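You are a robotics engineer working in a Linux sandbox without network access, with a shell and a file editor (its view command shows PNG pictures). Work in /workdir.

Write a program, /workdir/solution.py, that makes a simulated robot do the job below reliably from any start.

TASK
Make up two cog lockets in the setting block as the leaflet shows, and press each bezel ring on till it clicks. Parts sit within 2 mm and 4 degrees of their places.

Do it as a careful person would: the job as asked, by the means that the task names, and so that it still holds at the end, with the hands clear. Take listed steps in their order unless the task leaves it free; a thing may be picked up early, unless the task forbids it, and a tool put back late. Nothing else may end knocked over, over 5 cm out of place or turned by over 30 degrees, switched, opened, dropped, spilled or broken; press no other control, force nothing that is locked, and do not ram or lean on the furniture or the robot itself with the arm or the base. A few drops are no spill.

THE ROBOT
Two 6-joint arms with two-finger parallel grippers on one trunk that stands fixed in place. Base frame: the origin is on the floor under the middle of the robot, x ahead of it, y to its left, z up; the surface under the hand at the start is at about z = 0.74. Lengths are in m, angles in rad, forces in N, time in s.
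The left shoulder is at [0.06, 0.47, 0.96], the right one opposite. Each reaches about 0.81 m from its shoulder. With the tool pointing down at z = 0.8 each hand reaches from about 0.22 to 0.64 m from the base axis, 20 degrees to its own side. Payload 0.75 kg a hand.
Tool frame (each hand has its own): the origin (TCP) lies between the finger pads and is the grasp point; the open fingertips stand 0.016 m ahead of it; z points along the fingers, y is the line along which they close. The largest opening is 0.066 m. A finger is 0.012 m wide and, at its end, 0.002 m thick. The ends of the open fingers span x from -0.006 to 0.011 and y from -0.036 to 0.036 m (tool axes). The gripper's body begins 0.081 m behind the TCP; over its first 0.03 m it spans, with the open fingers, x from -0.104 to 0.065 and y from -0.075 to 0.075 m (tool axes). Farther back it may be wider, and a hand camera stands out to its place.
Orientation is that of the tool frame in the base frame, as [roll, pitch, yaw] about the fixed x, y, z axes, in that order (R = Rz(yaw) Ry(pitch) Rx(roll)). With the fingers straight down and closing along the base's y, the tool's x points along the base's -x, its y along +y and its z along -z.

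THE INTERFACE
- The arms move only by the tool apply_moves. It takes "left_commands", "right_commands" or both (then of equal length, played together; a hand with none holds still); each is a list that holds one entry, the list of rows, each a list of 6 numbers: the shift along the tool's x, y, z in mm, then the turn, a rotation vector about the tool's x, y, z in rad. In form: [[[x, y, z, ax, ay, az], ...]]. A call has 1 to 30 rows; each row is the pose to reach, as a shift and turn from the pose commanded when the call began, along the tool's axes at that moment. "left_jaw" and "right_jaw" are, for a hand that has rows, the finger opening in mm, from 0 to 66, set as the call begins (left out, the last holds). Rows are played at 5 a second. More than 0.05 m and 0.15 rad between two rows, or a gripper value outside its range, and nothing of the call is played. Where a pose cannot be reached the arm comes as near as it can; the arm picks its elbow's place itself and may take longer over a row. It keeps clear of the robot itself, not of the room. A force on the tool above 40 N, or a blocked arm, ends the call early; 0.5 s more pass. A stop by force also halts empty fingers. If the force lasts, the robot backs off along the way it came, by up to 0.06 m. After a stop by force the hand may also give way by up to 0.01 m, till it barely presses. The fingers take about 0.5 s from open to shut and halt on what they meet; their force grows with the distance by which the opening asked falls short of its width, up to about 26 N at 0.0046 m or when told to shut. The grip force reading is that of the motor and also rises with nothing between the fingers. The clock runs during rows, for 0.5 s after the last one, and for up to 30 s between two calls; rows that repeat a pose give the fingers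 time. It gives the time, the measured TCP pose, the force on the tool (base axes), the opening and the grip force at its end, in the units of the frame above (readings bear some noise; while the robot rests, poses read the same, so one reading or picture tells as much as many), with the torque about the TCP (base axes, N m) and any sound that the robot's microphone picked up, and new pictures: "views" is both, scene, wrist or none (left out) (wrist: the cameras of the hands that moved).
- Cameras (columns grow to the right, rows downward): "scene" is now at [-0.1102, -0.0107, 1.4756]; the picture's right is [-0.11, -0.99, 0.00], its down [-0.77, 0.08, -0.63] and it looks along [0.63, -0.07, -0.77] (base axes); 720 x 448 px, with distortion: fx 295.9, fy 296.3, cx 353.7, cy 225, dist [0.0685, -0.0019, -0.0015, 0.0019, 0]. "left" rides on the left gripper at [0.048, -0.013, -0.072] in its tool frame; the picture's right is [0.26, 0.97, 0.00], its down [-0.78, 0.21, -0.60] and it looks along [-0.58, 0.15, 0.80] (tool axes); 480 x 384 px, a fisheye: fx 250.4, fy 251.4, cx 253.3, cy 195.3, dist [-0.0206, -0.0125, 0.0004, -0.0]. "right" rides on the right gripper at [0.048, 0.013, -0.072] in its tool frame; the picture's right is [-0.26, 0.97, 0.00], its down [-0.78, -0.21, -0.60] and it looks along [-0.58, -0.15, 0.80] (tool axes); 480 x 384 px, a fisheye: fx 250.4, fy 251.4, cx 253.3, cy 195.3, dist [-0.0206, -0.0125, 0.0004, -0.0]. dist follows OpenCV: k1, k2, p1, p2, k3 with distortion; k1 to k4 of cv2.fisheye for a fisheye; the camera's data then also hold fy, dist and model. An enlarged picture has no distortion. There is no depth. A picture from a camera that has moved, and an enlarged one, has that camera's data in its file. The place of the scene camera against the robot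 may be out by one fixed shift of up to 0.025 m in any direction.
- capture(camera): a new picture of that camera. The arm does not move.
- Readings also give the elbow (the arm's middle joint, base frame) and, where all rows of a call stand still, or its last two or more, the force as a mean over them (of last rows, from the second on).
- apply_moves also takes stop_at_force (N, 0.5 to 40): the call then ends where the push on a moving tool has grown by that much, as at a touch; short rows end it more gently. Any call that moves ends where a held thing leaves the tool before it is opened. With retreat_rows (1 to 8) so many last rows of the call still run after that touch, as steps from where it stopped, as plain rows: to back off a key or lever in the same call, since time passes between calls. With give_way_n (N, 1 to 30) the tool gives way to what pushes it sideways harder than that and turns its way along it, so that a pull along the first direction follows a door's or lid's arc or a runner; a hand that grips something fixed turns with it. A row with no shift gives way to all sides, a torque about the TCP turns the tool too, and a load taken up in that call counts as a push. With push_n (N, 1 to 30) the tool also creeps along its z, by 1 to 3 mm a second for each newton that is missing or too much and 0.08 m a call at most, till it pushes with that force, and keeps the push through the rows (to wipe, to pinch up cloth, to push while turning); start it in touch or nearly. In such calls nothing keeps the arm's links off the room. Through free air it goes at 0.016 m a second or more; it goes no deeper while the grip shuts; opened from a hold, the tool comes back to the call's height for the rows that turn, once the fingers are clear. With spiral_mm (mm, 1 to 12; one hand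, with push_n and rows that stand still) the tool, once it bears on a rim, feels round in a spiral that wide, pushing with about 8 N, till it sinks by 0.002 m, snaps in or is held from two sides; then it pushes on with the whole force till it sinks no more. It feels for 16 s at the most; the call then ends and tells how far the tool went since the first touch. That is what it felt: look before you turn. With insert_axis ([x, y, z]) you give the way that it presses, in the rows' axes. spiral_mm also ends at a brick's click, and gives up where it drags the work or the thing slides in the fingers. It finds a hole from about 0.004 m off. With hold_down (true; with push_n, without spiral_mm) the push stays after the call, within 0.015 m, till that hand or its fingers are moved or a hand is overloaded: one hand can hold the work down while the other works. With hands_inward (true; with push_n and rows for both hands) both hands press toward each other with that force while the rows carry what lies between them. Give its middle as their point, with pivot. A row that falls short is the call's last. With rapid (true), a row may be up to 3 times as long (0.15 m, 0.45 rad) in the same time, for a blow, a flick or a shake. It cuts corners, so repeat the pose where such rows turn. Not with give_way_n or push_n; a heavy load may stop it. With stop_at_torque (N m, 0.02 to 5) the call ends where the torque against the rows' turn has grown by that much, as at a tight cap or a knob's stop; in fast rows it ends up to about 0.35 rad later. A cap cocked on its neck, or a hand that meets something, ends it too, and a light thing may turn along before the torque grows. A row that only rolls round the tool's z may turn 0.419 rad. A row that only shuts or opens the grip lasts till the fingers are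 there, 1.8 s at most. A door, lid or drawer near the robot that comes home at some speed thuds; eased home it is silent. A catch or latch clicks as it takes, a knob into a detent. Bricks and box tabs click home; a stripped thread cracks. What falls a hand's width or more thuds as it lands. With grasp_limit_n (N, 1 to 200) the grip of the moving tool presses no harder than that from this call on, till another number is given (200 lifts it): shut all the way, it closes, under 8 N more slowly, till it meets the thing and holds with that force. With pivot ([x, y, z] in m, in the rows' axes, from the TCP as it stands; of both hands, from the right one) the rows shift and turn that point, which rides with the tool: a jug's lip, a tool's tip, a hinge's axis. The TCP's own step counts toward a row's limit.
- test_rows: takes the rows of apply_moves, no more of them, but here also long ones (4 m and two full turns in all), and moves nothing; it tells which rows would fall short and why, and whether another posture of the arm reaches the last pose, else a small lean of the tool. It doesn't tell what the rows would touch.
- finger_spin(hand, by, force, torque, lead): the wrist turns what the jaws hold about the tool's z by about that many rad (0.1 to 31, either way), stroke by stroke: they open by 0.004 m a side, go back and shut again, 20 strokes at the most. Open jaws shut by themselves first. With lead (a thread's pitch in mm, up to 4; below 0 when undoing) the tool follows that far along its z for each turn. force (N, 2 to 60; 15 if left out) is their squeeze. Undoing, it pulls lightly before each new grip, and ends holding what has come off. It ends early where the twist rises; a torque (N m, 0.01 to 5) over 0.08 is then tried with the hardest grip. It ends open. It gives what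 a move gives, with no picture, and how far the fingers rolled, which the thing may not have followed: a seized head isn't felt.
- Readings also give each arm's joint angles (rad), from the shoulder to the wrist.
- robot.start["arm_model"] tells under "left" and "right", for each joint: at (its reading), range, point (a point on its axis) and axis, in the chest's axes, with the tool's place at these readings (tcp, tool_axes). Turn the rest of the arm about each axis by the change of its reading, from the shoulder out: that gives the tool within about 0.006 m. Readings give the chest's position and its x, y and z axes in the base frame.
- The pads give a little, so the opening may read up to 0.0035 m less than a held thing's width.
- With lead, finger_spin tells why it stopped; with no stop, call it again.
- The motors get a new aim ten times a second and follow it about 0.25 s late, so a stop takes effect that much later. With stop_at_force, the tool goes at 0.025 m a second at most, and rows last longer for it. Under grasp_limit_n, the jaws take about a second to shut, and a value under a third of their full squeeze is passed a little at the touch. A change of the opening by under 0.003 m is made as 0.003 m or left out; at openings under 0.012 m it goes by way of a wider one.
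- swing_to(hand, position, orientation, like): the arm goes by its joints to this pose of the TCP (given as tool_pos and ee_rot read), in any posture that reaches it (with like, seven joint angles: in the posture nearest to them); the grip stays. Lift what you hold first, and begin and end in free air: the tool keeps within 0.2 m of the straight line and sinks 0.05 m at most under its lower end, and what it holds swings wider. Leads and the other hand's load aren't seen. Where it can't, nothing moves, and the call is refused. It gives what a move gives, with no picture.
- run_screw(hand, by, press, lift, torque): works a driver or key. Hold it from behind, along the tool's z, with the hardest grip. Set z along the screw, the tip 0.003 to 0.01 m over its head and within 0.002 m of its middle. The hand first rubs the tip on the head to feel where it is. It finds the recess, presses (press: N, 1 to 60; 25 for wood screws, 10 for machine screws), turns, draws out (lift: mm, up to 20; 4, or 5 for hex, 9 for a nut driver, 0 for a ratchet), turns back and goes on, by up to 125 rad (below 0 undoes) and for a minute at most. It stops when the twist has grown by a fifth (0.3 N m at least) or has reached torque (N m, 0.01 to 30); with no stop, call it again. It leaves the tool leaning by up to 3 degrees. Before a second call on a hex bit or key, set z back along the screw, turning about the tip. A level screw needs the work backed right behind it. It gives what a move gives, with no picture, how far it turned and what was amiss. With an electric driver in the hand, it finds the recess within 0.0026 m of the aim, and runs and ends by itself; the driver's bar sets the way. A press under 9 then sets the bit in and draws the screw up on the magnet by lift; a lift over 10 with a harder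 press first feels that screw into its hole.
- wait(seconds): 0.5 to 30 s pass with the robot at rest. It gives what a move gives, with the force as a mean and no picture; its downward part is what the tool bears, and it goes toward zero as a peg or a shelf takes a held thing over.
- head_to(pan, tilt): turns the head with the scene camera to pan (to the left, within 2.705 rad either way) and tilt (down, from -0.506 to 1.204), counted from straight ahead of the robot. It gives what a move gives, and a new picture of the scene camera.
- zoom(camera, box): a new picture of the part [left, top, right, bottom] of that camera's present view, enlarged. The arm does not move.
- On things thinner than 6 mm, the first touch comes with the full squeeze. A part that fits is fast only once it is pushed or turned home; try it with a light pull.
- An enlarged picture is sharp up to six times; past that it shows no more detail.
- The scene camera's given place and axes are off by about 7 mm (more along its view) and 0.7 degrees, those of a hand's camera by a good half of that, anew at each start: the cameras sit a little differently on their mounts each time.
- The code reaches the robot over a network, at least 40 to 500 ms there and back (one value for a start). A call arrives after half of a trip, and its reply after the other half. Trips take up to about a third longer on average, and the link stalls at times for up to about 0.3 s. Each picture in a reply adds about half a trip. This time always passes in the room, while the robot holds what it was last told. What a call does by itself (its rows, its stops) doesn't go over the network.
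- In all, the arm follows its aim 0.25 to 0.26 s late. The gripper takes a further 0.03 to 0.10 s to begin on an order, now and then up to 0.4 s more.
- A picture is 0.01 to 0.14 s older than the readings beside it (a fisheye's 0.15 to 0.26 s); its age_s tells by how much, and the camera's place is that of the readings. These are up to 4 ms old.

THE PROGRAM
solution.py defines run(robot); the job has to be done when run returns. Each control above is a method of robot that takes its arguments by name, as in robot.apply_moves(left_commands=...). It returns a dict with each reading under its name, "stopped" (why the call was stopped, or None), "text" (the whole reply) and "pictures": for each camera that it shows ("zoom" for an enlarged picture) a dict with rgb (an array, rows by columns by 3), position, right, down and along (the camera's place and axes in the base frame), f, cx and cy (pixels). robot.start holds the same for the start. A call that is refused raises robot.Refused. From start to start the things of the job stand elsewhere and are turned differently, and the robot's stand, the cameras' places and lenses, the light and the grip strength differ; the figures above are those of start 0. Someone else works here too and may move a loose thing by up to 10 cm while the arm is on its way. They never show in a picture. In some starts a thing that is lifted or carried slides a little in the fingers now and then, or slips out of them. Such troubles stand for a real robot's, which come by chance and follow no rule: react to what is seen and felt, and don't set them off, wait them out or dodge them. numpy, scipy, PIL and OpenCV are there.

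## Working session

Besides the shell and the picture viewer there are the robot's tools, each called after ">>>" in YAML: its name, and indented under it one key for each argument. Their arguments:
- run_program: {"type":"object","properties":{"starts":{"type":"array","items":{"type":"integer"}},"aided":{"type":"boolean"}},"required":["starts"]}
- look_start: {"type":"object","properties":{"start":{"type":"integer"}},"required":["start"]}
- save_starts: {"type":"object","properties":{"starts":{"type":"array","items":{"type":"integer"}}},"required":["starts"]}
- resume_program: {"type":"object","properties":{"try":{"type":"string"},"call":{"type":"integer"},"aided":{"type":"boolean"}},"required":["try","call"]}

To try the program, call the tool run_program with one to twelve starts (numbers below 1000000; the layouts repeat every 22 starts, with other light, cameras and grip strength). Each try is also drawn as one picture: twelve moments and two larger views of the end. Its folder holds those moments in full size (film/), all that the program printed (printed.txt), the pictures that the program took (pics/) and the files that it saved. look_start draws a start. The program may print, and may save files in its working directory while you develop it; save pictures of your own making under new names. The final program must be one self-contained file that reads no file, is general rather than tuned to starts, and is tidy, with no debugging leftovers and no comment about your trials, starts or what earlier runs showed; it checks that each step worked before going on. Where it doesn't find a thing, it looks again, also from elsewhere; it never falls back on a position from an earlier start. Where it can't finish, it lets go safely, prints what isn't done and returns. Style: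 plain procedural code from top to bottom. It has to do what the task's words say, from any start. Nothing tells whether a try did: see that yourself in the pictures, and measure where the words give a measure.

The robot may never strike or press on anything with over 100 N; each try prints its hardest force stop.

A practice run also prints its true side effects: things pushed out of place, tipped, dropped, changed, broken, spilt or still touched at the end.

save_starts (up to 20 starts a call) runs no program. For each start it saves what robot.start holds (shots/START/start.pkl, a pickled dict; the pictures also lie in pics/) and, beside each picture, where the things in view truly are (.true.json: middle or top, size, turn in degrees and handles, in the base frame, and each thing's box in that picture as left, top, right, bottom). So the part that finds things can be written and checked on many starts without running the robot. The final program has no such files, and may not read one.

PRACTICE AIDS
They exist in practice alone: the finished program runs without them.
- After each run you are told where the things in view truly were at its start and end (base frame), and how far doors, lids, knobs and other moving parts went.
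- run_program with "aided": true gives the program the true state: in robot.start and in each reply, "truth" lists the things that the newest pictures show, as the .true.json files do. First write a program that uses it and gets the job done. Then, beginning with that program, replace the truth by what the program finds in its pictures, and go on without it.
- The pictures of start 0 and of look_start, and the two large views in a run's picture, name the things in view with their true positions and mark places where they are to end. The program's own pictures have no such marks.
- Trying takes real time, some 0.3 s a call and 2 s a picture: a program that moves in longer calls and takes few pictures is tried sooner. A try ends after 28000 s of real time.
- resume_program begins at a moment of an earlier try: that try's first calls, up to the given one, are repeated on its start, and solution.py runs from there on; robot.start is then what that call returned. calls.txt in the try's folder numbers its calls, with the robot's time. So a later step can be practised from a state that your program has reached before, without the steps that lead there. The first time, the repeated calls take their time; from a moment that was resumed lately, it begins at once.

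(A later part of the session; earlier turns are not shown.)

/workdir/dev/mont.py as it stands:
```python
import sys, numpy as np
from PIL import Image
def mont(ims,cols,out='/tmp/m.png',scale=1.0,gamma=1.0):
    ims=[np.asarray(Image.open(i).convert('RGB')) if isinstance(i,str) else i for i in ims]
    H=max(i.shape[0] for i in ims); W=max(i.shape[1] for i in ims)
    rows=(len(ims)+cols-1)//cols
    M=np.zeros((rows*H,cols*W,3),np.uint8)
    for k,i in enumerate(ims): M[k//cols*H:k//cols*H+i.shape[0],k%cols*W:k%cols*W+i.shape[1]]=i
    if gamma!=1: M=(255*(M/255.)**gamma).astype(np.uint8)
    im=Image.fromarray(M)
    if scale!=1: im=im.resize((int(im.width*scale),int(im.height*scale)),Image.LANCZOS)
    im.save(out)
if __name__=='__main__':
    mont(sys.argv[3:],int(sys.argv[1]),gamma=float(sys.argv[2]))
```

```bash
cd /workdir && cat src/c_arm.py src/d_look.py dev/x1.py dev/harness.py dev/build.sh dev/t.py
```

```text
# ---------------------------------------------------------------- arms
# A hand's frame lies midway between the lowest corners of its leaning fingers; it is level, with
# x the way the fingers lean and y the line along which they close.

def tool_in_hand(lean):
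    rotation = turn([0, -lean, 0]) @ np.diag([1.0, -1.0, -1.0])
    return pose(rotation, -rotation @ CORNER)


def hand_at(position, heading):
    return pose(turn(heading * UP), position)


def read_tool(reply, name):
    return pose(Rotation.from_euler('xyz', reply[name + '_ee_rot']).as_matrix(), reply[name + '_tool_pos'])


def forward(arm, angles):
    """The tool's pose at these joint angles, and its Jacobian."""
    frame, axes, points = arm['chest'], [], []
    for axis, point, change in zip(arm['axes'], arm['points'], angles - arm['zero']):
        axes.append(frame[:3, :3] @ axis)
        points.append(apply(frame, point))
        frame = frame @ motion(np.r_[0, 0, 0, axis * change], point)
    frame = frame @ arm['tool']
    return frame, np.hstack([np.cross(axes, frame[:3, 3] - points), axes]).T


def joint_angles(arm, tool, angles):
    """The joint angles, near those given, that put the tool at this pose."""
    for _ in range(100):
        frame, jacobian = forward(arm, angles)
        error = np.r_[tool[:3, 3] - frame[:3, 3], turn_vector(tool[:3, :3] @ frame[:3, :3].T)]
        if np.abs(error).max() < 1e-6:
            return angles
        step = np.linalg.solve(jacobian.T @ jacobian + 1e-7 * np.eye(6), jacobian.T @ error)
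        angles = angles + step * min(1, 0.3 / np.abs(step).max())
    raise Trouble(f"the {arm['name']} arm cannot reach its goal")


def read_angles(arm, reply):
    name = arm['name']
    return joint_angles(arm, read_tool(reply, name), np.array(reply[name + '_joint angles'])[JOINTS])


def make_arm(robot, name):
    start = robot.start
    model = start['arm_model'][name]
    axes = np.array(model['axis'])[JOINTS]
    left, _, right = np.linalg.svd(np.array(model['tool_axes']).T)
    arm = dict(robot=robot, name=name, side=1 if name == 'left' else -1, reply=start,
               chest=pose(np.array(start['chest axes']).T, start['chest position']),
               axes=axes / np.linalg.norm(axes, axis=1)[:, None], points=np.array(model['point'])[JOINTS],
               zero=np.array(model['at'])[JOINTS], tool=pose(left @ right, model['tcp']),
               fingers=np.eye(4), lag=np.zeros(6), lean=0.15)
    arm['shoulder'] = apply(arm['chest'], arm['points'][1])
    arm['command'] = read_angles(arm, start)
    to_tool = inverse(read_tool(start, name))
    arm['mount'] = to_tool @ camera_pose(start['pictures'][name])
    arm['zoom_mount'] = to_tool @ camera_pose(robot.zoom(camera=name, box=ZOOM_BOX)['pictures']['zoom'])
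    return arm


def opening(arm):
    return arm['reply'][arm['name'] + '_grip_width']


def hand_in_tool(arm):
    return arm['fingers'] @ inverse(tool_in_hand(arm['lean']))


def hand_now(arm):
    return arm['to_board'] @ read_tool(arm['reply'], arm['name']) @ hand_in_tool(arm)


def bearing(arm, place):
    """The direction from the arm's shoulder to a place on the board, and the distance."""
    x, y, _ = place - apply(arm['board'], arm['shoulder'])
    return np.arctan2(y, x), np.hypot(x, y)


def angles_for(arm, hand):
    """The joint angles for a hand's pose on the board, with the camera on the far side."""
    tool = inverse(arm['to_board']) @ hand @ inverse(hand_in_tool(arm))
    x, y, _ = tool[:3, 3] - arm['shoulder']
    return joint_angles(arm, tool, np.array([-arm['side'] * np.arctan2(y, x), 0.9, 1.2, 0, 0.9, -2.8]))


def play(arm, path, jaw=None, **options):
    """Commands the arm through these joint angles, a row for each."""
    name = arm['name']
    if jaw is not None:
        options[name + '_jaw'] = float(np.clip(jaw / MM, 0, 66))
    for first in range(0, len(path), 24):
        piece, origin = path[first:first + 24], inverse(forward(arm, arm['command'])[0])
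        steps = [origin @ forward(arm, angles)[0] for angles in piece]
        rows = [np.r_[step[:3, 3] / MM, turn_vector(step[:3, :3])].tolist() for step in steps]
        arm['reply'] = arm['robot'].apply_moves(**{name + '_commands': [rows]}, **options)
        arm['command'] = piece[-1]
        if arm['reply']['stopped']:
            arm['command'] = read_angles(arm, arm['reply'])
            return False
    return True


def ramp(arm, start, end, step=25 * MM):
    """Joint angles from start to end in rows short enough."""
    a, b = forward(arm, start)[0], forward(arm, end)[0]
    count = int(np.ceil(max(1, np.linalg.norm(a[:3, 3] - b[:3, 3]) / step, np.abs(end - start).sum() / 0.14)))
    return list(np.linspace(start, end, count + 1)[1:])


def travel(arm, *hands, jaw=None):
    """Moves the hand through these poses, without care for the last millimetres."""
    path = [arm['command']]
    for hand in hands:
        path += ramp(arm, path[-1], angles_for(arm, hand))
    if not play(arm, path[1:], jaw):
        raise Trouble(f"the {arm['name']} arm was stopped: {arm['reply']['stopped']}")


SWAY = np.array([0.018, 0.0, -0.04, 0.04, 0.0, 0.04])
DESCENT = np.array([1, 1, 0.75, 0.52, 0.33, 0.18, 0.08, 0.02, 0, 0])


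def descend(arm, hand, rise=40 * MM, sink=0.0, jaw=None):
    """Brings the hand down onto a pose so that each joint comes in from the same side each time.

    The joints' friction then leaves the same lag each time, which is added to the command. With
    sink, the command goes that much lower, to rest the hand lightly on what is there.
    """
    low, high = (angles_for(arm, shift(height * UP) @ hand) + arm['lag'] for height in (-sink, rise))
    path = ramp(arm, arm['command'], high)
    path += [high + SWAY] * 2 + [low + share * (high - low) for share in DESCENT]
    if not play(arm, path, jaw):
        raise Trouble(f"the {arm['name']} arm was stopped: {arm['reply']['stopped']}")


def settle(arm, hand, within=0.6 * MM, jaw=None):
    """Descends onto a pose in free air until the readings say that the hand is there."""
    for _ in range(6):
        descend(arm, hand, jaw=jaw)
        miss = np.linalg.norm(hand_now(arm)[:3, 3] - hand[:3, 3])
        note('settle', arm, (hand_now(arm)[:3, 3] - hand[:3, 3]) / MM, arm['lag'] * 1000)
        arm['lag'] = arm['lag'] + (angles_for(arm, hand) - read_angles(arm, arm['reply'])) * (0.9 if miss > MM else 0.5)
        if miss < within:
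            return


def set_jaw(arm, jaw, rows=2, **options):
    play(arm, [arm['command']] * rows, jaw, **options)


# ---------------------------------------------------------------- looking

def look(arm, taken, held=None, spread=0.0):
    """Finds from a picture where the hand's camera truly is over the board."""
    picture = arm['robot'].capture(camera=arm['name'])['pictures'][arm['name']]
    camera = arm['to_board'] @ camera_pose(picture)
    hidden = finger_mask(picture, inverse(arm['fingers']) @ arm['mount'], opening(arm))
    if held is not None:
        rim = apply(hand_in_tool(arm) @ held, circle(6 * MM * UP, 28 * MM, TO_BLUE)[:, :3])
        pixels = project(picture, apply(inverse(arm['mount']), rim))
        hidden |= cv2.fillConvexPoly(np.zeros(hidden.shape, np.uint8), pixels.astype(np.int32), 1) > 0
    best, share = None, 0.0
    steps = np.arange(-round(spread / 0.02), round(spread / 0.02) + 1) * 0.02
    for offset in [(x, y, 0) for x in steps for y in steps]:
        guess = shift(offset) @ camera
        change, fits = fit_outline(picture, guess, board_outline(taken, guess[:3, 3]), apply(guess, [0, 0, 0.11]),
                                   [0.01] * 3 + [0.05] * 3, (30, 30, 20, 12, 6, 4, 3), hidden)
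        if fits > share:
            best, share = inverse(change) @ guess, fits
    note('look', arm, round(share, 2), (best[:3, 3] - camera[:3, 3]) / MM, np.degrees(turn_vector(best[:3, :3] @ camera[:3, :3].T)), camera=best, hidden=hidden, taken=set(taken))
    if share < 0.4:
        raise Trouble('the board was not recognised')
    arm['to_board'] = best @ inverse(camera_pose(picture))


def close_up(arm):
    """An enlarged picture of what lies between the fingers, with the camera's and the hand's pose."""
    picture = arm['robot'].zoom(camera=arm['name'], box=ZOOM_BOX)['pictures']['zoom']
    camera = arm['to_board'] @ camera_pose(picture)
    view = dict(picture=picture, camera=camera, hand=camera @ inverse(arm['zoom_mount']) @ hand_in_tool(arm),
                hidden=finger_mask(picture, inverse(arm['fingers']) @ arm['zoom_mount'], opening(arm)))
    note('close_up', arm, view=view)
    return view


def locate(view, outline, guess, slack=(3 * MM, 3 * MM, 2 * MM), reaches=(16, 10, 6, 4, 3)):
    """The pose of a level thing that lies near a guess, and the share of its outline that fits."""
    change, share = fit_outline(view['picture'], view['camera'], moved(guess, outline), guess[:3, 3],
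                                [*slack, 1e-5, 1e-5, 0.05], reaches, view['hidden'])
    note('locate', None, round(share, 2), (change @ guess)[:3, 3] / MM, np.degrees(turn_vector((change @ guess)[:3, :3])[2]), outline=moved(change @ guess, outline))
    return change @ guess, share


def find_fingers(arm):
    """Measures where the fingers are against the hand's camera, over the bare table."""
    place = np.array([-0.135, arm['side'] * 0.26, 0.12])
    hand = hand_at(place, bearing(arm, place)[0] + arm['side'] * 0.25)
    travel(arm, shift(0.08 * UP) @ hand, hand, jaw=45 * MM)
    picture = arm['robot'].zoom(camera=arm['name'], box=ZOOM_BOX)['pictures']['zoom']
    arm['fingers'], share = fit_outline(picture, arm['zoom_mount'], finger_outline(opening(arm)), CORNER,
                                        [6 * MM] * 3 + [0.01] * 3, (45, 45, 30, 20, 10, 6, 4, 3))
    note('fingers', arm, share, (apply(arm['fingers'], CORNER) - CORNER) / MM)
    if share < 0.8:
        raise Trouble('the fingers were not recognised')


GRIP = {'case': 3.0 * MM, 'disc': -1.8 * MM, 'cog': -1.3 * MM, 'lens': 0.3 * MM, 'bezel': 1.2 * MM}   # corner over the underside
REST = {'case': None}

def park(arm):
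    place = np.array([-0.03, arm['side'] * 0.24, 0.16])
    now = hand_now(arm)
    travel(arm, shift([0, 0, max(0, 0.10 - now[2, 3])]) @ now, hand_at(place, bearing(arm, place)[0] + arm['side'] * 0.25))

def hand_for(part, held, heading):
    hand = hand_at(np.zeros(3), heading)
    return shift(part - apply(hand, held)) @ hand

def move_part(arms, taken, kind, side, cases):
    stand, pocket = stand_place(kind, side), pocket_place(side)
    arm = min(arms, key=lambda a: max(bearing(a, stand)[1], bearing(a, pocket)[1]) - 0.05 * (a['side'] == side))
    for other in arms:
        if other is not arm and not other.get('parked'):
            park(other); other['parked'] = True
    arm['parked'] = False
    heading = arm['side'] * (max(arm['side'] * bearing(arm, p)[0] for p in (stand, pocket)) + 0.2)
    arm['lean'] = float(np.interp(min(bearing(arm, p)[1] for p in (stand, pocket)), (0.43, 0.53), (0.35, 0.5)))
    note('PART', arm, kind, side, heading)
    P = PARTS[kind]; width = 2 * P['radius']; outline = part_outline(kind)
    want = np.array([1.0 * MM, 0, -GRIP[kind]])
    part = shift(stand)
    travel(arm, shift(0.055 * UP) @ hand_for(stand, want, heading), jaw=width + 14 * MM)
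    look(arm, taken)
    settle(arm, shift(0.014 * UP) @ hand_for(stand, want, heading), 1.5 * MM)
    look(arm, taken)
    part, share = locate(close_up(arm), outline, part)
    settle(arm, hand_for(part[:3, 3], want, heading))
    view = close_up(arm); part, share = locate(view, outline, part)
    note('before grip', arm, (inverse(view['hand']) @ part)[:3, 3] / MM)
    set_jaw(arm, 0, 6, grasp_limit_n=6)
    view = close_up(arm); part, share = locate(view, outline, part)
    held = inverse(view['hand']) @ part
    note('gripped', arm, held[:3, 3] / MM, opening(arm) / MM, arm['reply'][arm['name'] + '_gripper_force'])
    taken.add((kind, side))
    travel(arm, shift(0.05 * UP) @ hand_now(arm))
    view = close_up(arm); part, share = locate(view, outline, view['hand'] @ held)
    held = inverse(view['hand']) @ part
    note('lifted', arm, held[:3, 3] / MM, opening(arm) / MM)
    # height of the hand when it rests
    rest = {'case': BLOCK_TOP - held[2, 3], 'bezel': BLOCK_TOP + NECK_TOP - 3.5 * MM - held[2, 3]}.get(kind, BLOCK_TOP + NECK_TOP)
    clear = {'case': 6 * MM, 'bezel': 7 * MM}.get(kind, 4 * MM)
    def goal(target, height):
        hand = hand_for(target, held[:3, 3], heading); hand[2, 3] = height; return hand
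    travel(arm, goal(pocket, rest + 0.045))
    look(arm, taken, held)
    close_up(arm)
    settle(arm, goal(pocket, rest + 0.012), 1.5 * MM)
    look(arm, taken, held)
    ring = circle((POCKET_TOP - BLOCK_TOP) * UP, POCKET_OUTER, -TO_LIGHT, 150)
    target, share = locate(close_up(arm), ring, shift(pocket), reaches=(8, 6, 4, 3))
    settle(arm, goal(target[:3, 3] + cases.get(side, 0), rest + clear), 0.5 * MM)
    view = close_up(arm); target, share = locate(view, ring, target, reaches=(6, 4, 3))
    note('above', arm, ((view['hand'] @ held)[:3, 3] - target[:3, 3]) / MM)
    for k in range(4):
        descend(arm, goal(target[:3, 3] + cases.get(side, 0), rest), sink=2.5 * MM)
        view = close_up(arm); target, share = locate(view, ring, target, reaches=(6, 4, 3))
        miss = (view['hand'] @ held)[:3, 3] - target[:3, 3] - cases.get(side, 0)
        note('down', arm, miss / MM, 'hand z', (view['hand'][2, 3] - target[2, 3]) / MM, arm['reply'][arm['name'] + '_contact_force'])
        if np.hypot(*miss[:2]) < 0.45 * MM or k == 3: break
        here = goal(target[:3, 3], rest)
        arm['lag'] = arm['lag'] + 0.7 * (angles_for(arm, shift([-miss[0], -miss[1], 0]) @ here) - angles_for(arm, here))
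    set_jaw(arm, width + 3.5 * MM, 3)
    view = close_up(arm); target, share = locate(view, ring, target, reaches=(6, 4, 3))
    note('released', arm, ((view['hand'] @ held)[:3, 3] - target[:3, 3]) / MM, opening(arm) / MM)
    travel(arm, shift(0.025 * UP) @ hand_now(arm))
    set_jaw(arm, 66 * MM)
    look(arm, taken)
    view = close_up(arm); target, share = locate(view, ring, shift(pocket), reaches=(8, 6, 4, 3))
    travel(arm, shift(0.03 * UP) @ hand_now(arm))
    return arm

def run(robot):
    arms = [make_arm(robot, n) for n in ('right', 'left')]
    scene = robot.start['pictures']['scene']
    board = find_board(scene, camera_pose(scene))
    taken = set()
    for arm in arms:
        arm['board'] = arm['to_board'] = inverse(board)
        find_fingers(arm); arm['lean'] = 0.45
        park(arm); arm['parked'] = True
        look(arm, taken, spread=0.06)
        arm['board'] = arm['to_board']
    cases = {}
    for kind in PARTS:
        for side in (-1, 1):
            move_part(arms, taken, kind, side, cases)
    for arm in arms: park(arm)


# ---- development harness
import pickle as _pickle
LOG = []
def note(tag, arm=None, *a, **k):
    LOG.append(('note', tag, arm and arm['name'], a, k))
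    if a:
        with np.printoptions(suppress=True, precision=2, linewidth=200):
            with open('notes.txt', 'a') as f: print(len(LOG) - 1, tag, arm['name'][0] if arm else '', *a, file=f)
class _Robot:
    def __init__(self, robot): self._r = robot; self.start = robot.start; self.Refused = robot.Refused; self.n = 0; LOG.append(('start', robot.start))
    def __getattr__(self, name):
        def call(**k):
            r = getattr(self._r, name)(**k); self.n += 1
            LOG.append(('call', name, k, r, self.n)); return r
        return call
_run = run
def run(robot):
    try: _run(_Robot(robot))
    finally: _pickle.dump(LOG, open('log.pkl', 'wb'))
#!/bin/sh
cd /workdir; cat src/[a-y]_*.py ${1:-src/z_run.py} dev/harness.py > solution.py; python3 -c "import ast;ast.parse(open('/workdir/solution.py').read())"
import sys,pickle,glob,time
sys.path.insert(0,'/workdir/dev')
from mont import mont
import numpy as np
np.set_printoptions(suppress=True,precision=2,linewidth=220)
for _f in sorted(glob.glob('/workdir/src/[a-y]_*.py')): exec(compile(open(_f).read(),_f,'exec'))
def draw(pic,T,outs,s=1,hidden=None,gamma=0.7):
    im=(255*(pic['rgb']/255.)**gamma).astype(np.uint8)
    if hidden is not None: im[hidden,1]=np.minimum(im[hidden,1].astype(int)+40,255)
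    im=cv2.resize(im,None,fx=s,fy=s,interpolation=cv2.INTER_CUBIC)
    if isinstance(outs,np.ndarray): outs=[outs]
    for X,col in zip(outs,[(255,0,0),(0,255,0),(0,255,255),(255,0,255),(255,255,0)]*4):
        Xc=apply(inverse(T),X[:,:3]); uv=project(pic,Xc)
        for (u,v),z in zip(uv,Xc[:,2]):
            if z>0.01 and abs(u)<2000 and abs(v)<2000: cv2.circle(im,(int(((u+.5)*s-.5)*16),int(((v+.5)*s-.5)*16)),10,col,-1,cv2.LINE_AA,4)
    return im
def rpose(r,h): return pose(Rotation.from_euler('xyz',r[h+'_ee_rot']).as_matrix(), r[h+'_tool_pos'])

def note(*a,**k): pass
def load(run):
    return pickle.load(open(glob.glob(f'/workdir/runs/{run}*/log.pkl')[0],'rb'))
def fake_arms(L):
    s=L[0][1]
    class R:
        start=s
        def zoom(self,camera,box): return [e[3] for e in L if e[0]=='call' and e[1]=='zoom' and e[2]['camera']==camera][0]
    return {n:make_arm(R(),n) for n in ('right','left')}
def commands(L):
    """yields index, name, args, reply, q_cmd, q_read"""
    A=fake_arms(L); T={n:forward(a,a['command'])[0] for n,a in A.items()}
    for i,e in enumerate(L):
        if e[0]=='call' and e[1]=='apply_moves':
            for n in A:
                if n+'_commands' in e[2]:
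                    row=np.array(e[2][n+'_commands'][0][-1]); T[n]=T[n]@pose(turn(row[3:]),row[:3]/1000)
                    q=read_angles(A[n],e[3]); yield i,n,e[2],e[3],joint_angles(A[n],T[n],q),q,A[n]
```

```bash
cd /workdir && cat dev/x2.py && cat runs/007_start0/notes.txt | head -150 && ls runs/007_start0 runs/007_start0/film && cat start0/pics/000_scene.json | head -50
```

```text
HALF = np.array([3.5, 9, 3, 1, 1, 1]) / 1000
def inch(arm, hand, within=0.3 * MM, row=0.6 * MM):
    last = np.zeros(6)
    for k in range(12):
        now = read_angles(arm, arm['reply'])
        goal = angles_for(arm, hand)
        tool, J = forward(arm, now)
        lever = tool[:3, :3] @ hand_in_tool(arm)[:3, 3]
        Jp = J[:3] + np.cross(J[3:].T, lever).T
        error = arm['to_board'][:3, :3].T @ (hand[:3, 3] - hand_now(arm)[:3, 3])
        want = goal - now
        if np.abs(J[3:] @ want).max() < 0.015:
            want[3:] = 0
            want[:3] = np.linalg.solve(Jp[:, :3], error)
        offset = arm['command'] - now
        centre = np.where(last != 0, offset - last * HALF, np.clip(arm['lag'], offset - HALF, offset + HALF))
        arm['lag'] = centre
        note('   it', arm, -error / MM, want * 1000, centre * 1000)
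        if np.hypot(*error[:2]) < within and abs(error[2]) < 2 * within: break
        last = np.sign(want) * (np.abs(want) * np.linalg.norm(Jp, axis=0) > 0.12 * MM)
        command = np.where(last != 0, now + want + centre + last * HALF, arm['command'])
        play(arm, ramp(arm, arm['command'], command, row))
    return k

def run(robot):
    rng = np.random.default_rng(0)
    for name, at in (('right', (0, -0.09, 0.11)), ('left', (0, 0.05, 0.11))):
        arm = make_arm(robot, name)
        arm['board'] = arm['to_board'] = shift([-0.482, 0.1, -0.74])
        place = np.array([-0.1, 0.25 * arm['side'], 0.2])
        P = hand_at(place, bearing(arm, place)[0] + 0.25 * arm['side'])
        travel(arm, P)
        arm['lean'] = 0.5
        H = hand_at(np.array(at), bearing(arm, np.array(at))[0] + 0.25 * arm['side'])
        travel(arm, H)
        for k in range(7):
            G = shift(np.r_[rng.normal(0, 1.3, 2), -1.0 * k] * MM) @ H; t = arm['reply']['time_s']
            n = inch(arm, G); t = arm['reply']['time_s'] - t
            play(arm, [arm['command']])
            note('inch', arm, n, round(t, 1), (hand_now(arm)[:3, 3] - G[:3, 3]) / MM)
        if name == 'right':
            q = read_angles(arm, arm['reply']) + arm['lag']; play(arm, ramp(arm, arm['command'], q, 0.5 * MM))
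            for step in (0.2, 0.6, 1.2, 2.5):
                out = []
                for k in range(8):
                    play(arm, [q + (k % 2 - 0.5) * step / 500 * np.array([0, 1, 0, 0, 0, 0])]); out.append(hand_now(arm)[:3, 3] / MM)
                note('noise', arm, step, np.std(np.diff(out, axis=0), axis=0))
        travel(arm, shift(0.05 * UP) @ P)
6 fingers r 1.0 [ 3.49  0.8  -0.06]
9 look r 0.94 [-1.39 -5.17 -2.88] [-0.9  -0.45  2.57]
13 fingers l 1.0 [ 0.13  3.72 -3.13]
16 look l 0.94 [14.27 -4.11 -9.99] [ 3.38  2.02 -1.13]
17 PART r case -1 0.3317080455237787
20 look r 0.81 [ 5.76 -0.85  3.17] [-0.03  0.14 -0.03]
22 settle r [3.69 3.05 5.86] [0. 0. 0. 0. 0. 0.]
24 settle r [-0.1   1.3   0.62] [-0.33  6.43  9.39 -6.74 -4.    6.11]
26 look r 0.65 [-0.25  1.55 -1.18] [ 0.2  -0.01  0.02]
29 locate  0.95 [ -15.32 -145.32   18.46] -0.03135566157288023
31 settle r [ 0.63 -0.71 -0.6 ] [ -2.1    6.05  14.75 -16.65 -11.97  15.98]
33 settle r [ 0.25 -0.79  1.1 ] [ -0.48   4.45  14.51 -11.96  -9.31  12.  ]
35 settle r [-0.31  0.29  0.3 ] [ -1.45   7.09  13.83   4.34 -12.98  -8.46]
38 locate  0.95 [ -15.33 -145.56   18.89] -0.08575281374524611
39 before grip r [-0.48 -1.05 -3.32]
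43 locate  0.93 [ -15.78 -144.72   18.48] 0.3662011869470203
44 gripped r [ 0.66  0.04 -1.84] 50.7 7.0
48 locate  0.88 [ -20.13 -147.81   58.75] 0.04363794585123471
49 lifted r [ 0.73  0.06 -1.84] 50.7
52 look r 0.79 [ 4.05 -1.52  1.77] [0.13 0.28 0.17]
56 settle r [-1.36  0.91 -1.55] [-0.48  8.27 11.14 -1.48 -7.83 -2.05]
58 settle r [-0.07  0.46 -0.81] [-1.79  5.65 11.92 -8.75 -8.12 11.27]
60 look r 0.7 [ 0.95  0.47 -0.23] [ 0.    0.21 -0.08]
63 locate  0.6 [  0.47 -45.68  31.81] -0.00011051482291877297
65 settle r [-0.44  0.52 -0.94] [ -2.91   3.81  14.1   -6.28 -10.55   8.81]
67 settle r [ 0.3  -2.96  0.18] [-4.96  1.84 14.   -0.56 -9.36  2.75]
69 settle r [0.08 2.17 0.44] [-0.68  5.7   7.36 -0.86 -7.23  3.51]
71 settle r [ 0.96 -0.15 -0.05] [ -3.92   3.21  13.77   0.33 -11.27  -0.32]
73 settle r [ 0.25  0.86 -0.34] [ -2.34   2.77  14.54  -3.62 -10.14   3.9 ]
75 settle r [-0.35  0.14  0.05] [ -3.26   1.39  16.38  -1.44 -10.98   2.79]
78 locate  0.95 [  0.43 -45.9   31.27] -6.135613669910097e-05
79 above r [1.23 1.42 5.94]
83 locate  0.96 [  0.62 -45.81  31.2 ] -5.5641087140137186e-05
84 down r [1.66 1.22 1.83] hand z 3.6724527142025853 [-0.7, -0.2, 7.6]
88 locate  0.94 [  0.42 -46.16  31.22] -5.846769707636771e-05
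89 down r [ 2.22 -0.09  1.9 ] hand z 3.732975169688277 [0.5, 0.3, 9.2]
93 locate  0.96 [  0.26 -46.18  31.07] -4.440176689597639e-05
94 down r [-0.19  0.21  1.98] hand z 3.8176989082961756 [-0.9, 0.2, 7.6]
98 locate  0.96 [  0.54 -46.19  31.12] -4.9190557162615715e-05
99 released r [-0.64  1.59  2.07] 54.6
103 look r 0.78 [-1.29  0.47  0.51] [ 0.04 -0.45 -0.05]
106 locate  0.97 [  0.04 -45.43  31.38] -7.041644280711746e-05
109 PART l case 1 -0.6398704971169118
112 look l 0.75 [ 5.46 -2.76  5.62] [ 0.25 -0.86  0.33]
114 settle l [ 1.3  -2.23  4.49] [0. 0. 0. 0. 0. 0.]
116 settle l [-0.72 -0.81  1.05] [  0.74   4.44   6.13 -11.71  -4.3   11.9 ]
118 settle l [-1.17  1.49 -2.71] [  0.09   5.74   8.74 -21.76  -9.7   21.69]
120 settle l [ 1.22 -0.73  2.26] [-1.64  4.5   0.47 -3.74 -1.87  6.57]
122 settle l [-0.8  -1.51  0.92] [-1.46  6.83  2.42  0.63 -2.26  1.81]
124 settle l [ 1.02 -0.13  0.99] [-3.65  7.14  5.85 -3.1  -6.5   3.  ]
126 look l 0.59 [ 1.43 -2.99 -0.13] [ 0.04 -0.26  0.05]
129 locate  0.98 [-15.3  144.97  18.86] 0.03744011814369242
131 settle l [ 0.16  1.89 -2.81] [-3.67  8.19  5.55  6.75 -4.12 -6.56]
133 settle l [-1.66 -0.24  0.04] [-0.48  3.78  6.65 -5.09 -6.49  7.95]
135 settle l [ 0.77  1.14 -0.36] [-2.19  6.01  2.33 -7.39 -4.43  6.69]
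137 settle l [-1.68  0.85 -1.01] [-0.87  5.11  4.   -4.83 -8.66  8.25]
139 settle l [ 1.41 -3.3   2.55] [-1.53  6.55 -2.05 -7.08 -6.    9.05]
141 settle l [-1.14  2.34 -1.75] [-2.87  5.91  6.34 -8.21 -6.09 13.61]
144 locate  0.94 [-15.5  145.91  19.25] 0.10120338847091143
145 before grip l [ 3.07 -1.88 -1.19]
149 locate  0.93 [-14.56 147.33  19.12] 0.3551352799240279
150 gripped l [ 3.38 -0.03 -0.42] 50.4 6.2
154 locate  0.94 [-16.43 147.48  59.19] 0.3427211303974115
155 lifted l [ 3.43 -0.05 -0.45] 50.4
158 look l 0.8 [0.16 3.71 6.12] [-0.22  0.29 -0.3 ]
162 settle l [ 0.37 -2.13  0.03] [-2.64  6.77 -0.75 -2.04 -4.98  3.23]
164 settle l [ 0.07  2.07 -1.04] [-4.21 -0.16 12.83 -1.34 -9.78  5.39]
166 settle l [-0.77  2.03 -2.56] [-1.84  3.77  2.14 -3.71 -4.44  8.78]
168 settle l [ 0.91 -2.96  2.51] [-1.13  3.32 -2.84 -4.58 -5.93  8.1 ]
170 settle l [-0.46 -1.5  -0.03] [-1.81 -0.09 10.12 -7.53 -8.51 12.79]
172 settle l [ 1.42 -1.09  3.13] [ -3.19  -5.33  21.55 -10.74 -16.27  11.66]
174 look l 0.64 [ 2.19 -1.93  0.48] [0.14 0.09 0.15]
177 locate  0.63 [-0.72 45.91 28.12] 0.00025931429110908407
179 settle l [-0.13  4.56 -1.95] [ -2.98  -1.55  20.76  -6.36 -11.25   8.46]
181 settle l [-1.31 -0.57 -2.06] [ -0.61   3.25   7.46  -2.34 -13.04   4.92]
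183 settle l [-0.2   0.53 -1.64] [-2.31  1.45  4.27 -1.8  -7.26  5.31]
185 settle l [ 0.45 -0.36  0.91] [-1.67 -0.94  4.92 -4.53 -7.89  8.23]
187 settle l [ 0.73 -1.26  3.22] [ -0.78  -2.98  13.12 -10.06 -15.91  12.38]
189 settle l [ 0.93  0.45 -0.76] [ -2.5    1.47  11.32  -0.36 -12.05   4.04]
192 locate  0.96 [ 0.26 46.16 31.25] -2.5814911601583978e-05
193 above l [0.3  1.63 4.74]
197 locate  0.96 [-0.12 46.29 31.03] -5.356066057998456e-06
198 down l [ 1.11 -0.85  3.68] hand z 4.083182902589952 [-9.5, 11.5, 8.7]
202 locate  0.97 [ 0.01 46.07 31.33] -3.089235962424736e-05
203 down l [0.39 0.4  3.62] hand z 4.023378333117993 [-7.6, 12.8, 7.7]
207 locate  0.96 [ 0.14 45.97 31.18] -1.7823887129421178e-05
208 down l [-0.15 -0.    3.63] hand z 4.045167201549234 [-8.5, 12.9, 8.7]
212 locate  0.96 [ 0.11 46.12 31.31] -2.9583126650508458e-05
213 released l [-0.57 -1.4   3.76] 54.3
217 look l 0.69 [-1.57 -0.15 -0.12] [-0.24 -0.41  0.09]
220 locate  0.97 [ 0.02 45.15 31.46] -7.355838561750627e-05
223 PART r disc -1 0.17402937249576983
226 look r 0.72 [-7.15  0.35 -1.8 ] [-0.1   0.09  0.01]
228 settle r [-4.66  1.04  1.58] [ -0.62  -4.68  28.86  -8.19 -16.69  12.36]
230 settle r [-0.07  1.31 -0.11] [ -4.67   7.3   13.04 -15.99 -10.07   9.81]
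232 look r 0.76 [ 0.02 -0.06 -0.95] [ 0.08 -0.14 -0.04]
235 locate  1.0 [ -15.34 -225.17   20.77] 2.3444142338633015e-05
237 settle r [ 0.15 -1.72  0.16] [ -5.89   6.51  14.06 -23.78  -9.07  17.74]
239 settle r [-1.13  1.58 -0.3 ] [ -3.45   7.72  12.04 -16.36  -8.6   13.6 ]
241 settle r [ 0.73 -1.22  0.26] [ -7.71   7.58  11.42 -14.78  -9.25   7.92]
243 settle r [-1.12 -0.66 -1.08] [ -3.54   8.3   10.48 -21.19  -6.32  15.35]
245 settle r [ 0.16  0.23 -0.46] [ -3.71   7.63   6.86 -15.47  -3.79  11.8 ]
248 locate  1.0 [ -15.25 -225.54   20.56] 3.977287430269076e-05
249 before grip r [-1.   -1.01  1.96]
253 locate  1.0 [ -15.03 -224.97   20.6 ] 3.806790361635599e-05
254 gripped r [-0.45 -0.13  2.5 ] 39.199999999999996 5.5
258 locate  1.0 [ -20.95 -225.71   61.86] -0.532172309468096
259 lifted r [-0.32 -0.07  2.84] 39.199999999999996
262 look r 0.88 [ 6.44 -0.68  2.49] [0.29 0.29 0.53]
266 settle r [ 3.76 -2.03 -0.07] [ -3.96   6.82   7.05 -14.08  -2.9   10.61]
268 settle r [-0.88  0.51  1.15] [-0.47  1.87 14.82 -2.35 -8.22  2.07]
270 settle r [-0.55  0.15 -0.34] [ -1.79   4.39  14.59  -4.76 -11.09   7.41]
272 look r 0.7 [ 1.47  0.78 -0.32] [-0.23  0.3  -0.29]
275 locate  0.95 [  0.04 -45.96  31.07] -4.240607870154608e-05
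277 settle r [ 0.3  -0.9  -0.44] [-1.61  5.02 12.75 -6.47 -8.67  8.21]
279 settle r [-0.99 -0.58 -1.18] [-0.62  5.04 10.8  -3.78 -6.96  4.22]
281 settle r [0.23 0.66 0.85] [-0.89  3.97  9.71 -5.44 -8.77  5.78]
283 settle r [-0.3   1.33  0.35] [-1.16  4.63 11.35 -6.87 -9.55  8.9 ]
285 settle r [0.47 0.44 0.27] [-3.23  4.49 12.4  -6.02 -8.72  4.09]
287 settle r [-0.74 -0.8  -0.35] [-3.65  4.22 13.02 -3.98 -8.41  3.14]
290 locate  0.95 [  0.3  -45.8   31.07] -4.317524298599984e-05
291 above r [ 0.59 -0.12 17.83]
295 locate  0.94 [  0.02 -45.78  31.15] -4.937526762296362e-05
296 down r [ 4.47  1.37 14.49] hand z 11.653514491710544 [1.7, 0.7, 5.8]
300 locate  0.96 [  0.17 -46.04  31.46] -8.064472316068479e-05
301 down r [ 1.11  0.38 14.44] hand z 11.605991993026858 [0.1, 0.3, 5.9]
305 locate  0.95 [ -0.05 -46.03  31.32] -6.620925700299257e-05
306 down r [-1.11  1.02 14.29] hand z 11.448190714880631 [0.8, 1.4, 5.9]
310 locate  0.94 [  0.37 -46.17  31.09] -4.621319792789242e-05
311 down r [-0.64 -0.43 14.45] hand z 11.61046557781785 [1.0, 0.7, 5.5]
315 locate  0.95 [  0.19 -45.96  31.09] -4.521780127575047e-05
316 released r [ 0.01 -0.2  14.42] 43.1
320 look r 0.78 [-1.01  0.67  0.07] [-0.06 -0.14 -0.2 ]
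323 locate  0.97 [ -0.1  -45.39  31.05] -3.847399419650225e-05
326 PART l disc 1 -0.5392757392644725
329 look l 0.72 [ -3.93  -0.28 -11.38] [0.45 0.19 0.02]
331 settle l [-2.99 -1.59  3.32] [  0.69  -5.45  23.8   -6.47 -18.45  12.86]
333 settle l [-0.42  2.08 -1.17] [-3.59  5.93 10.24  0.13 -6.5  -0.4 ]
335 settle l [-1.   -0.42 -0.16] [  0.76   6.72   3.44 -15.92   0.94  15.52]
337 look l 0.79 [ 2.18 -1.27  0.57] [-0.18  0.02  0.22]
340 locate  1.0 [-15.44 224.82  20.68] 3.383370221533475e-05
342 settle l [-0.73  0.64 -0.18] [ -1.77   6.95   3.26 -10.33  -1.66  10.44]
344 settle l [-0.77  0.69 -1.37] [-2.36  7.47  2.29 -6.41 -3.18  5.04]
346 settle l [ 2.23 -1.2   2.29] [-2.26  6.14 -0.52 -3.91 -0.27  2.05]
348 settle l [-0.17  2.83 -1.37] [ -0.85   7.12   6.32 -13.2   -4.36  12.9 ]
350 settle l [-2.1  -2.12 -0.3 ] [  2.91   7.01   2.42 -21.33  -4.6   23.25]
352 settle l [ 0.76  0.35 -0.34] [ -1.47   6.84   1.88 -26.82  -3.23  24.57]
355 locate  0.98 [-16.29 225.58  20.61] 3.948620293918874e-05
356 before grip l [-0.06 -2.03  2.15]
360 locate  0.92 [-15.22 225.19  21.05] 2.820183182021203e-07
runs/007_start0:
calls.txt
film
film.png
log.pkl
notes.txt
pics
printed.txt
solution.py

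runs/007_start0/film:
00_0s.png
01_27s.png
02_55s.png
03_76s.png
04_104s.png
05_134s.png
06_174s.png
07_218s.png
08_278s.png
09_329s.png
10_411s.png
11_510s.png
{"position": [-0.1102, -0.0107, 1.4756], "right": [-0.1095, -0.994, 0.0], "down": [-0.7689, 0.0847, -0.6337], "along": [0.6299, -0.0694, -0.7736], "f": 295.9, "cx": 353.7, "cy": 225.0, "fy": 296.3, "dist": [0.0685, -0.0019, -0.0015, 0.0019, 0], "model": "radial", "age_s": 0.018}
```

View /workdir/start0/pics/000_scene.png

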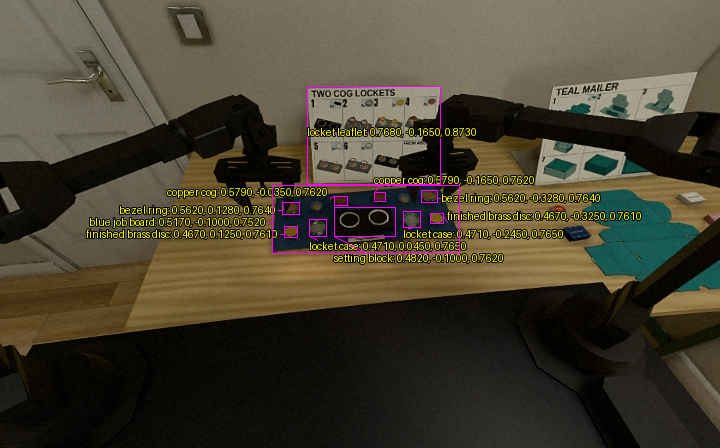

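```bash
cd /workdir && ls runs/001_start0/pics runs/003_start0/pics runs/004_start0/pics | head -120; ls pics; cat runs/007_start0/printed.txt | tail -30; sed -n 150,260p runs/007_start0/notes.txt | grep -v settle
```

```text
runs/001_start0/pics:
000_left.json
000_left.png
000_right.json
000_right.png
000_scene.json
000_scene.png
001_zoom.json
001_zoom.png
002_zoom.json
002_zoom.png
003_zoom.json
003_zoom.png
004_zoom.json
004_zoom.png
005_zoom.json
005_zoom.png
006_zoom.json
006_zoom.png
007_zoom.json
007_zoom.png
008_zoom.json
008_zoom.png

runs/003_start0/pics:
000_left.json
000_left.png
000_right.json
000_right.png
000_scene.json
000_scene.png
001_right.json
001_right.png
001_scene.json
001_scene.png
002_right.json
002_right.png
002_scene.json
002_scene.png
003_right.json
003_right.png
004_right.json
004_right.png
005_zoom.json
005_zoom.png
006_right.json
006_right.png
008_zoom.json
008_zoom.png
009_right.json
009_right.png
010_zoom.json
010_zoom.png
011_right.json
011_right.png
013_zoom.json
013_zoom.png
014_right.json
014_right.png
015_zoom.json
015_zoom.png
016_right.json
016_right.png
018_zoom.json
018_zoom.png
019_scene.json
019_scene.png
020_right.json
020_right.png
021_right.json
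021_right.png
022_right.json
022_right.png
024_right.json
024_right.png
025_right.json
025_right.png

runs/004_start0/pics:
000_left.json
000_left.png
000_right.json
000_right.png
000_scene.json
000_scene.png
092_zoom.json
092_zoom.png
093_zoom.json
093_zoom.png
094_zoom.json
094_zoom.png
095_zoom.json
095_zoom.png
Traceback (most recent call last):
  File "solution.py", line 637, in run
    try: _run(_Robot(robot))
         ~~~~^^^^^^^^^^^^^^^
  File "solution.py", line 616, in run
    move_part(arms, taken, kind, side, cases)
    ~~~~~~~~~^^^^^^^^^^^^^^^^^^^^^^^^^^^^^^^^
  File "solution.py", line 552, in move_part
    travel(arm, shift(0.055 * UP) @ hand_for(stand, want, heading), jaw=width + 14 * MM)
    ~~~~~~^^^^^^^^^^^^^^^^^^^^^^^^^^^^^^^^^^^^^^^^^^^^^^^^^^^^^^^^^^^^^^^^^^^^^^^^^^^^^^
  File "solution.py", line 434, in travel
    path += ramp(arm, path[-1], angles_for(arm, hand))
                                ~~~~~~~~~~^^^^^^^^^^^
  File "solution.py", line 403, in angles_for
    return joint_angles(arm, tool, np.array([-arm['side'] * np.arctan2(y, x), 0.9, 1.2, 0, 0.9, -2.8]))
  File "solution.py", line 355, in joint_angles
    raise Trouble(f"the {arm['name']} arm cannot reach its goal")
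<run_path>.Trouble: the left arm cannot reach its goal
360 locate  0.92 [-15.22 225.19  21.05] 2.820183182021203e-07
361 gripped l [0.12 0.11 2.43] 39.5 3.8
365 locate  0.97 [-18.22 224.35  62.54] -0.1095983458010382
366 lifted l [0.3  0.17 2.58] 39.5
369 look l 0.87 [-0.08  4.86 11.2 ] [-0.13  0.08 -0.38]
377 look l 0.75 [ 1.73 -0.9   1.24] [0.05 0.   0.24]
380 locate  0.95 [ 0.09 46.59 31.15] -5.624945206574362e-05
395 locate  0.96 [-0.21 47.17 31.62] -0.00010354567819682742
396 above l [-0.29  0.82 16.06]
400 locate  0.95 [-0.29 47.48 31.61] -0.00010328398360729856
401 down l [ 1.72  1.2  14.45] hand z 11.863640600362658 [-7.3, 9.8, 5.1]
405 locate  0.95 [-0.56 47.34 31.38] -8.045590529084067e-05
406 down l [ 0.7  -1.16 14.27] hand z 11.681223379673296 [-3.3, 4.2, 4.2]
410 locate  0.95 [-0.4  47.47 31.63] -0.00010555682968921897
411 down l [-1.1   0.58 14.24] hand z 11.66094255642476 [-6.2, 8.8, 5.0]
415 locate  0.96 [-0.56 47.59 31.61] -0.00010365219400781891
416 down l [-0.37 -0.38 14.32] hand z 11.736821845611068 [-5.4, 9.0, 4.2]
420 locate  0.95 [-0.53 47.61 31.57] -9.935199082465207e-05
421 released l [ 0.29 -0.46 14.56] 43.4
425 look l 0.75 [-0.6  -1.55 -0.46] [-0.04 -0.21  0.01]
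428 locate  0.97 [-0.02 45.07 31.27] -5.8435487904216546e-05
431 PART r cog -1 0.3516134821603936
434 look r 0.83 [ 1.17 -7.24 -1.41] [ 0.07  0.33 -0.16]
444 look r 0.86 [ 2.28  1.24 -1.82] [-0.49  0.37  0.01]
447 locate  0.97 [ 98.14 -65.79  19.16] -0.7301603701309022
462 locate  0.89 [ 98.3  -65.95  18.98] -0.7738037596553206
463 before grip r [ 0.01 -0.42  3.63]
467 locate  0.87 [ 98.36 -65.62  18.81] -0.8630470159641476
468 gripped r [-0.07 -0.1   3.75] 37.8 4.0
472 locate  0.9 [ 94.01 -69.16  55.21] -1.6928542706085612
473 lifted r [ 0.11 -0.11  4.11] 37.8
476 look r 0.88 [-2.61  4.06  2.12] [ 0.17 -0.91  0.1 ]
482 look r 0.72 [ 0.32  0.37 -0.26] [-0.09  0.17 -0.02]
485 locate  0.91 [  0.37 -45.92  31.15] -5.275230012716018e-05
500 locate  0.96 [  0.37 -46.04  31.18] -5.606338228203882e-05
501 above r [ 1.29  2.21 19.01]
505 locate  0.97 [  0.47 -46.13  31.09] -4.778932487376001e-05
506 down r [ 1.02  2.94 15.59] hand z 11.482172426816698 [0.2, 1.8, 6.1]
510 locate  0.93 [  0.46 -46.07  31.16] -5.417003750849541e-05
511 down r [ 0.57  0.75 15.76] hand z 11.647494925486283 [0.6, 0.6, 5.9]
515 locate  0.93 [  0.43 -46.1   31.28] -6.589668554209016e-05
516 down r [ 0.03 -0.34 15.76] hand z 11.646863654051556 [-0.5, -0.5, 4.6]
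520 locate  0.95 [  0.68 -46.34  31.14] -5.3783800599889236e-05
521 released r [-1.83  1.79 14.05] 42.6
525 look r 0.8 [-1.91  0.51  0.22] [ 0.17 -0.55 -0.04]
528 locate  0.97 [  0.04 -45.47  31.24] -5.9990879720517495e-05
531 PART l cog 1 -0.5984200189792979
```

View /workdir/runs/007_start0/film.png

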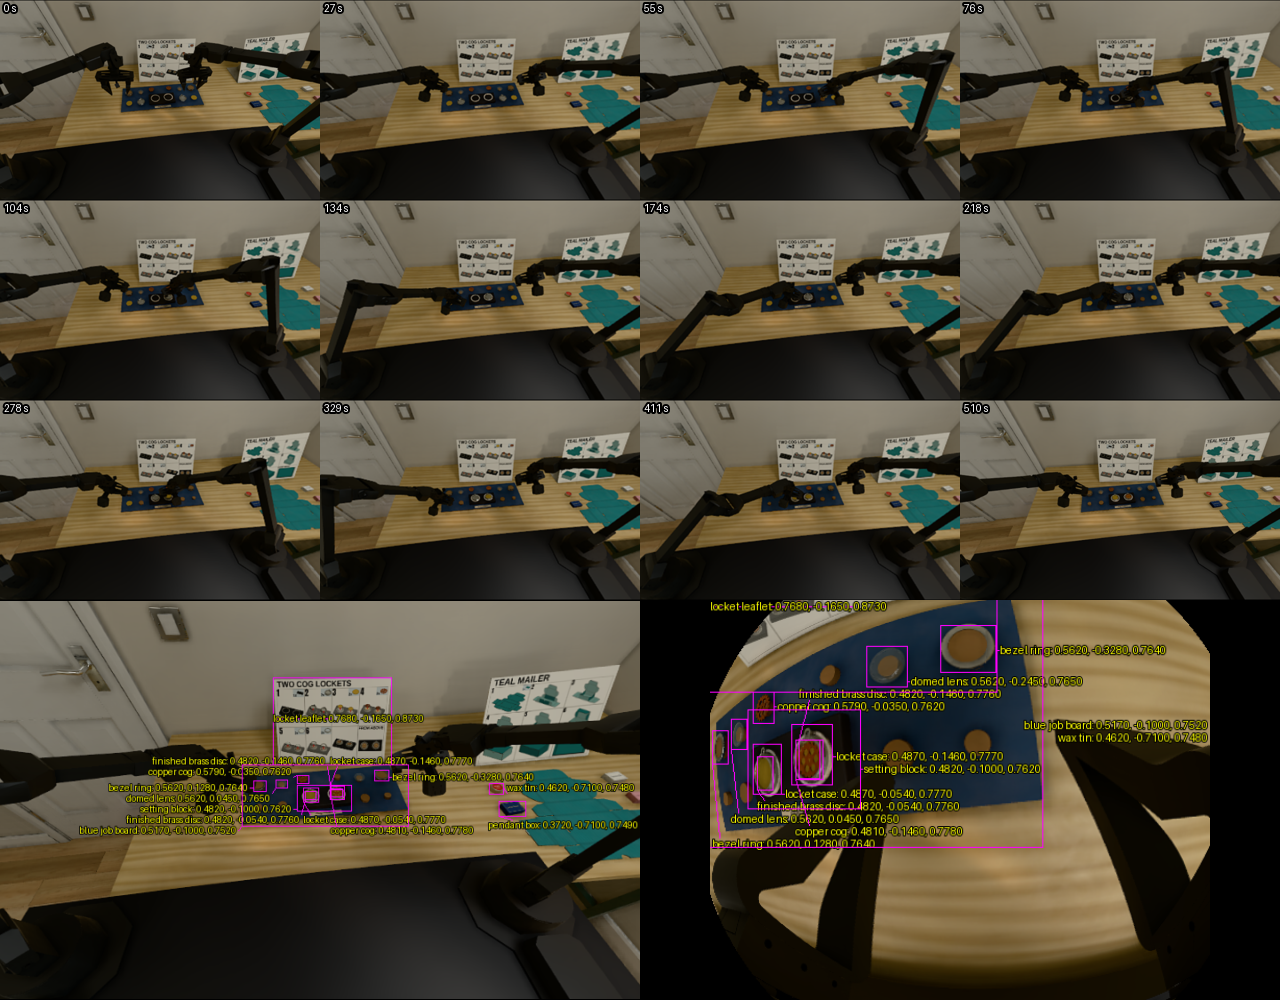

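```bash
cd /workdir && python3 dev/mont.py 3 0.8 runs/001_start0/pics/00[1-8]_zoom.png && python3 -c "
from PIL import Image; print(Image.open('/tmp/m.png').size)"
```

```text
(2160, 1440)
```

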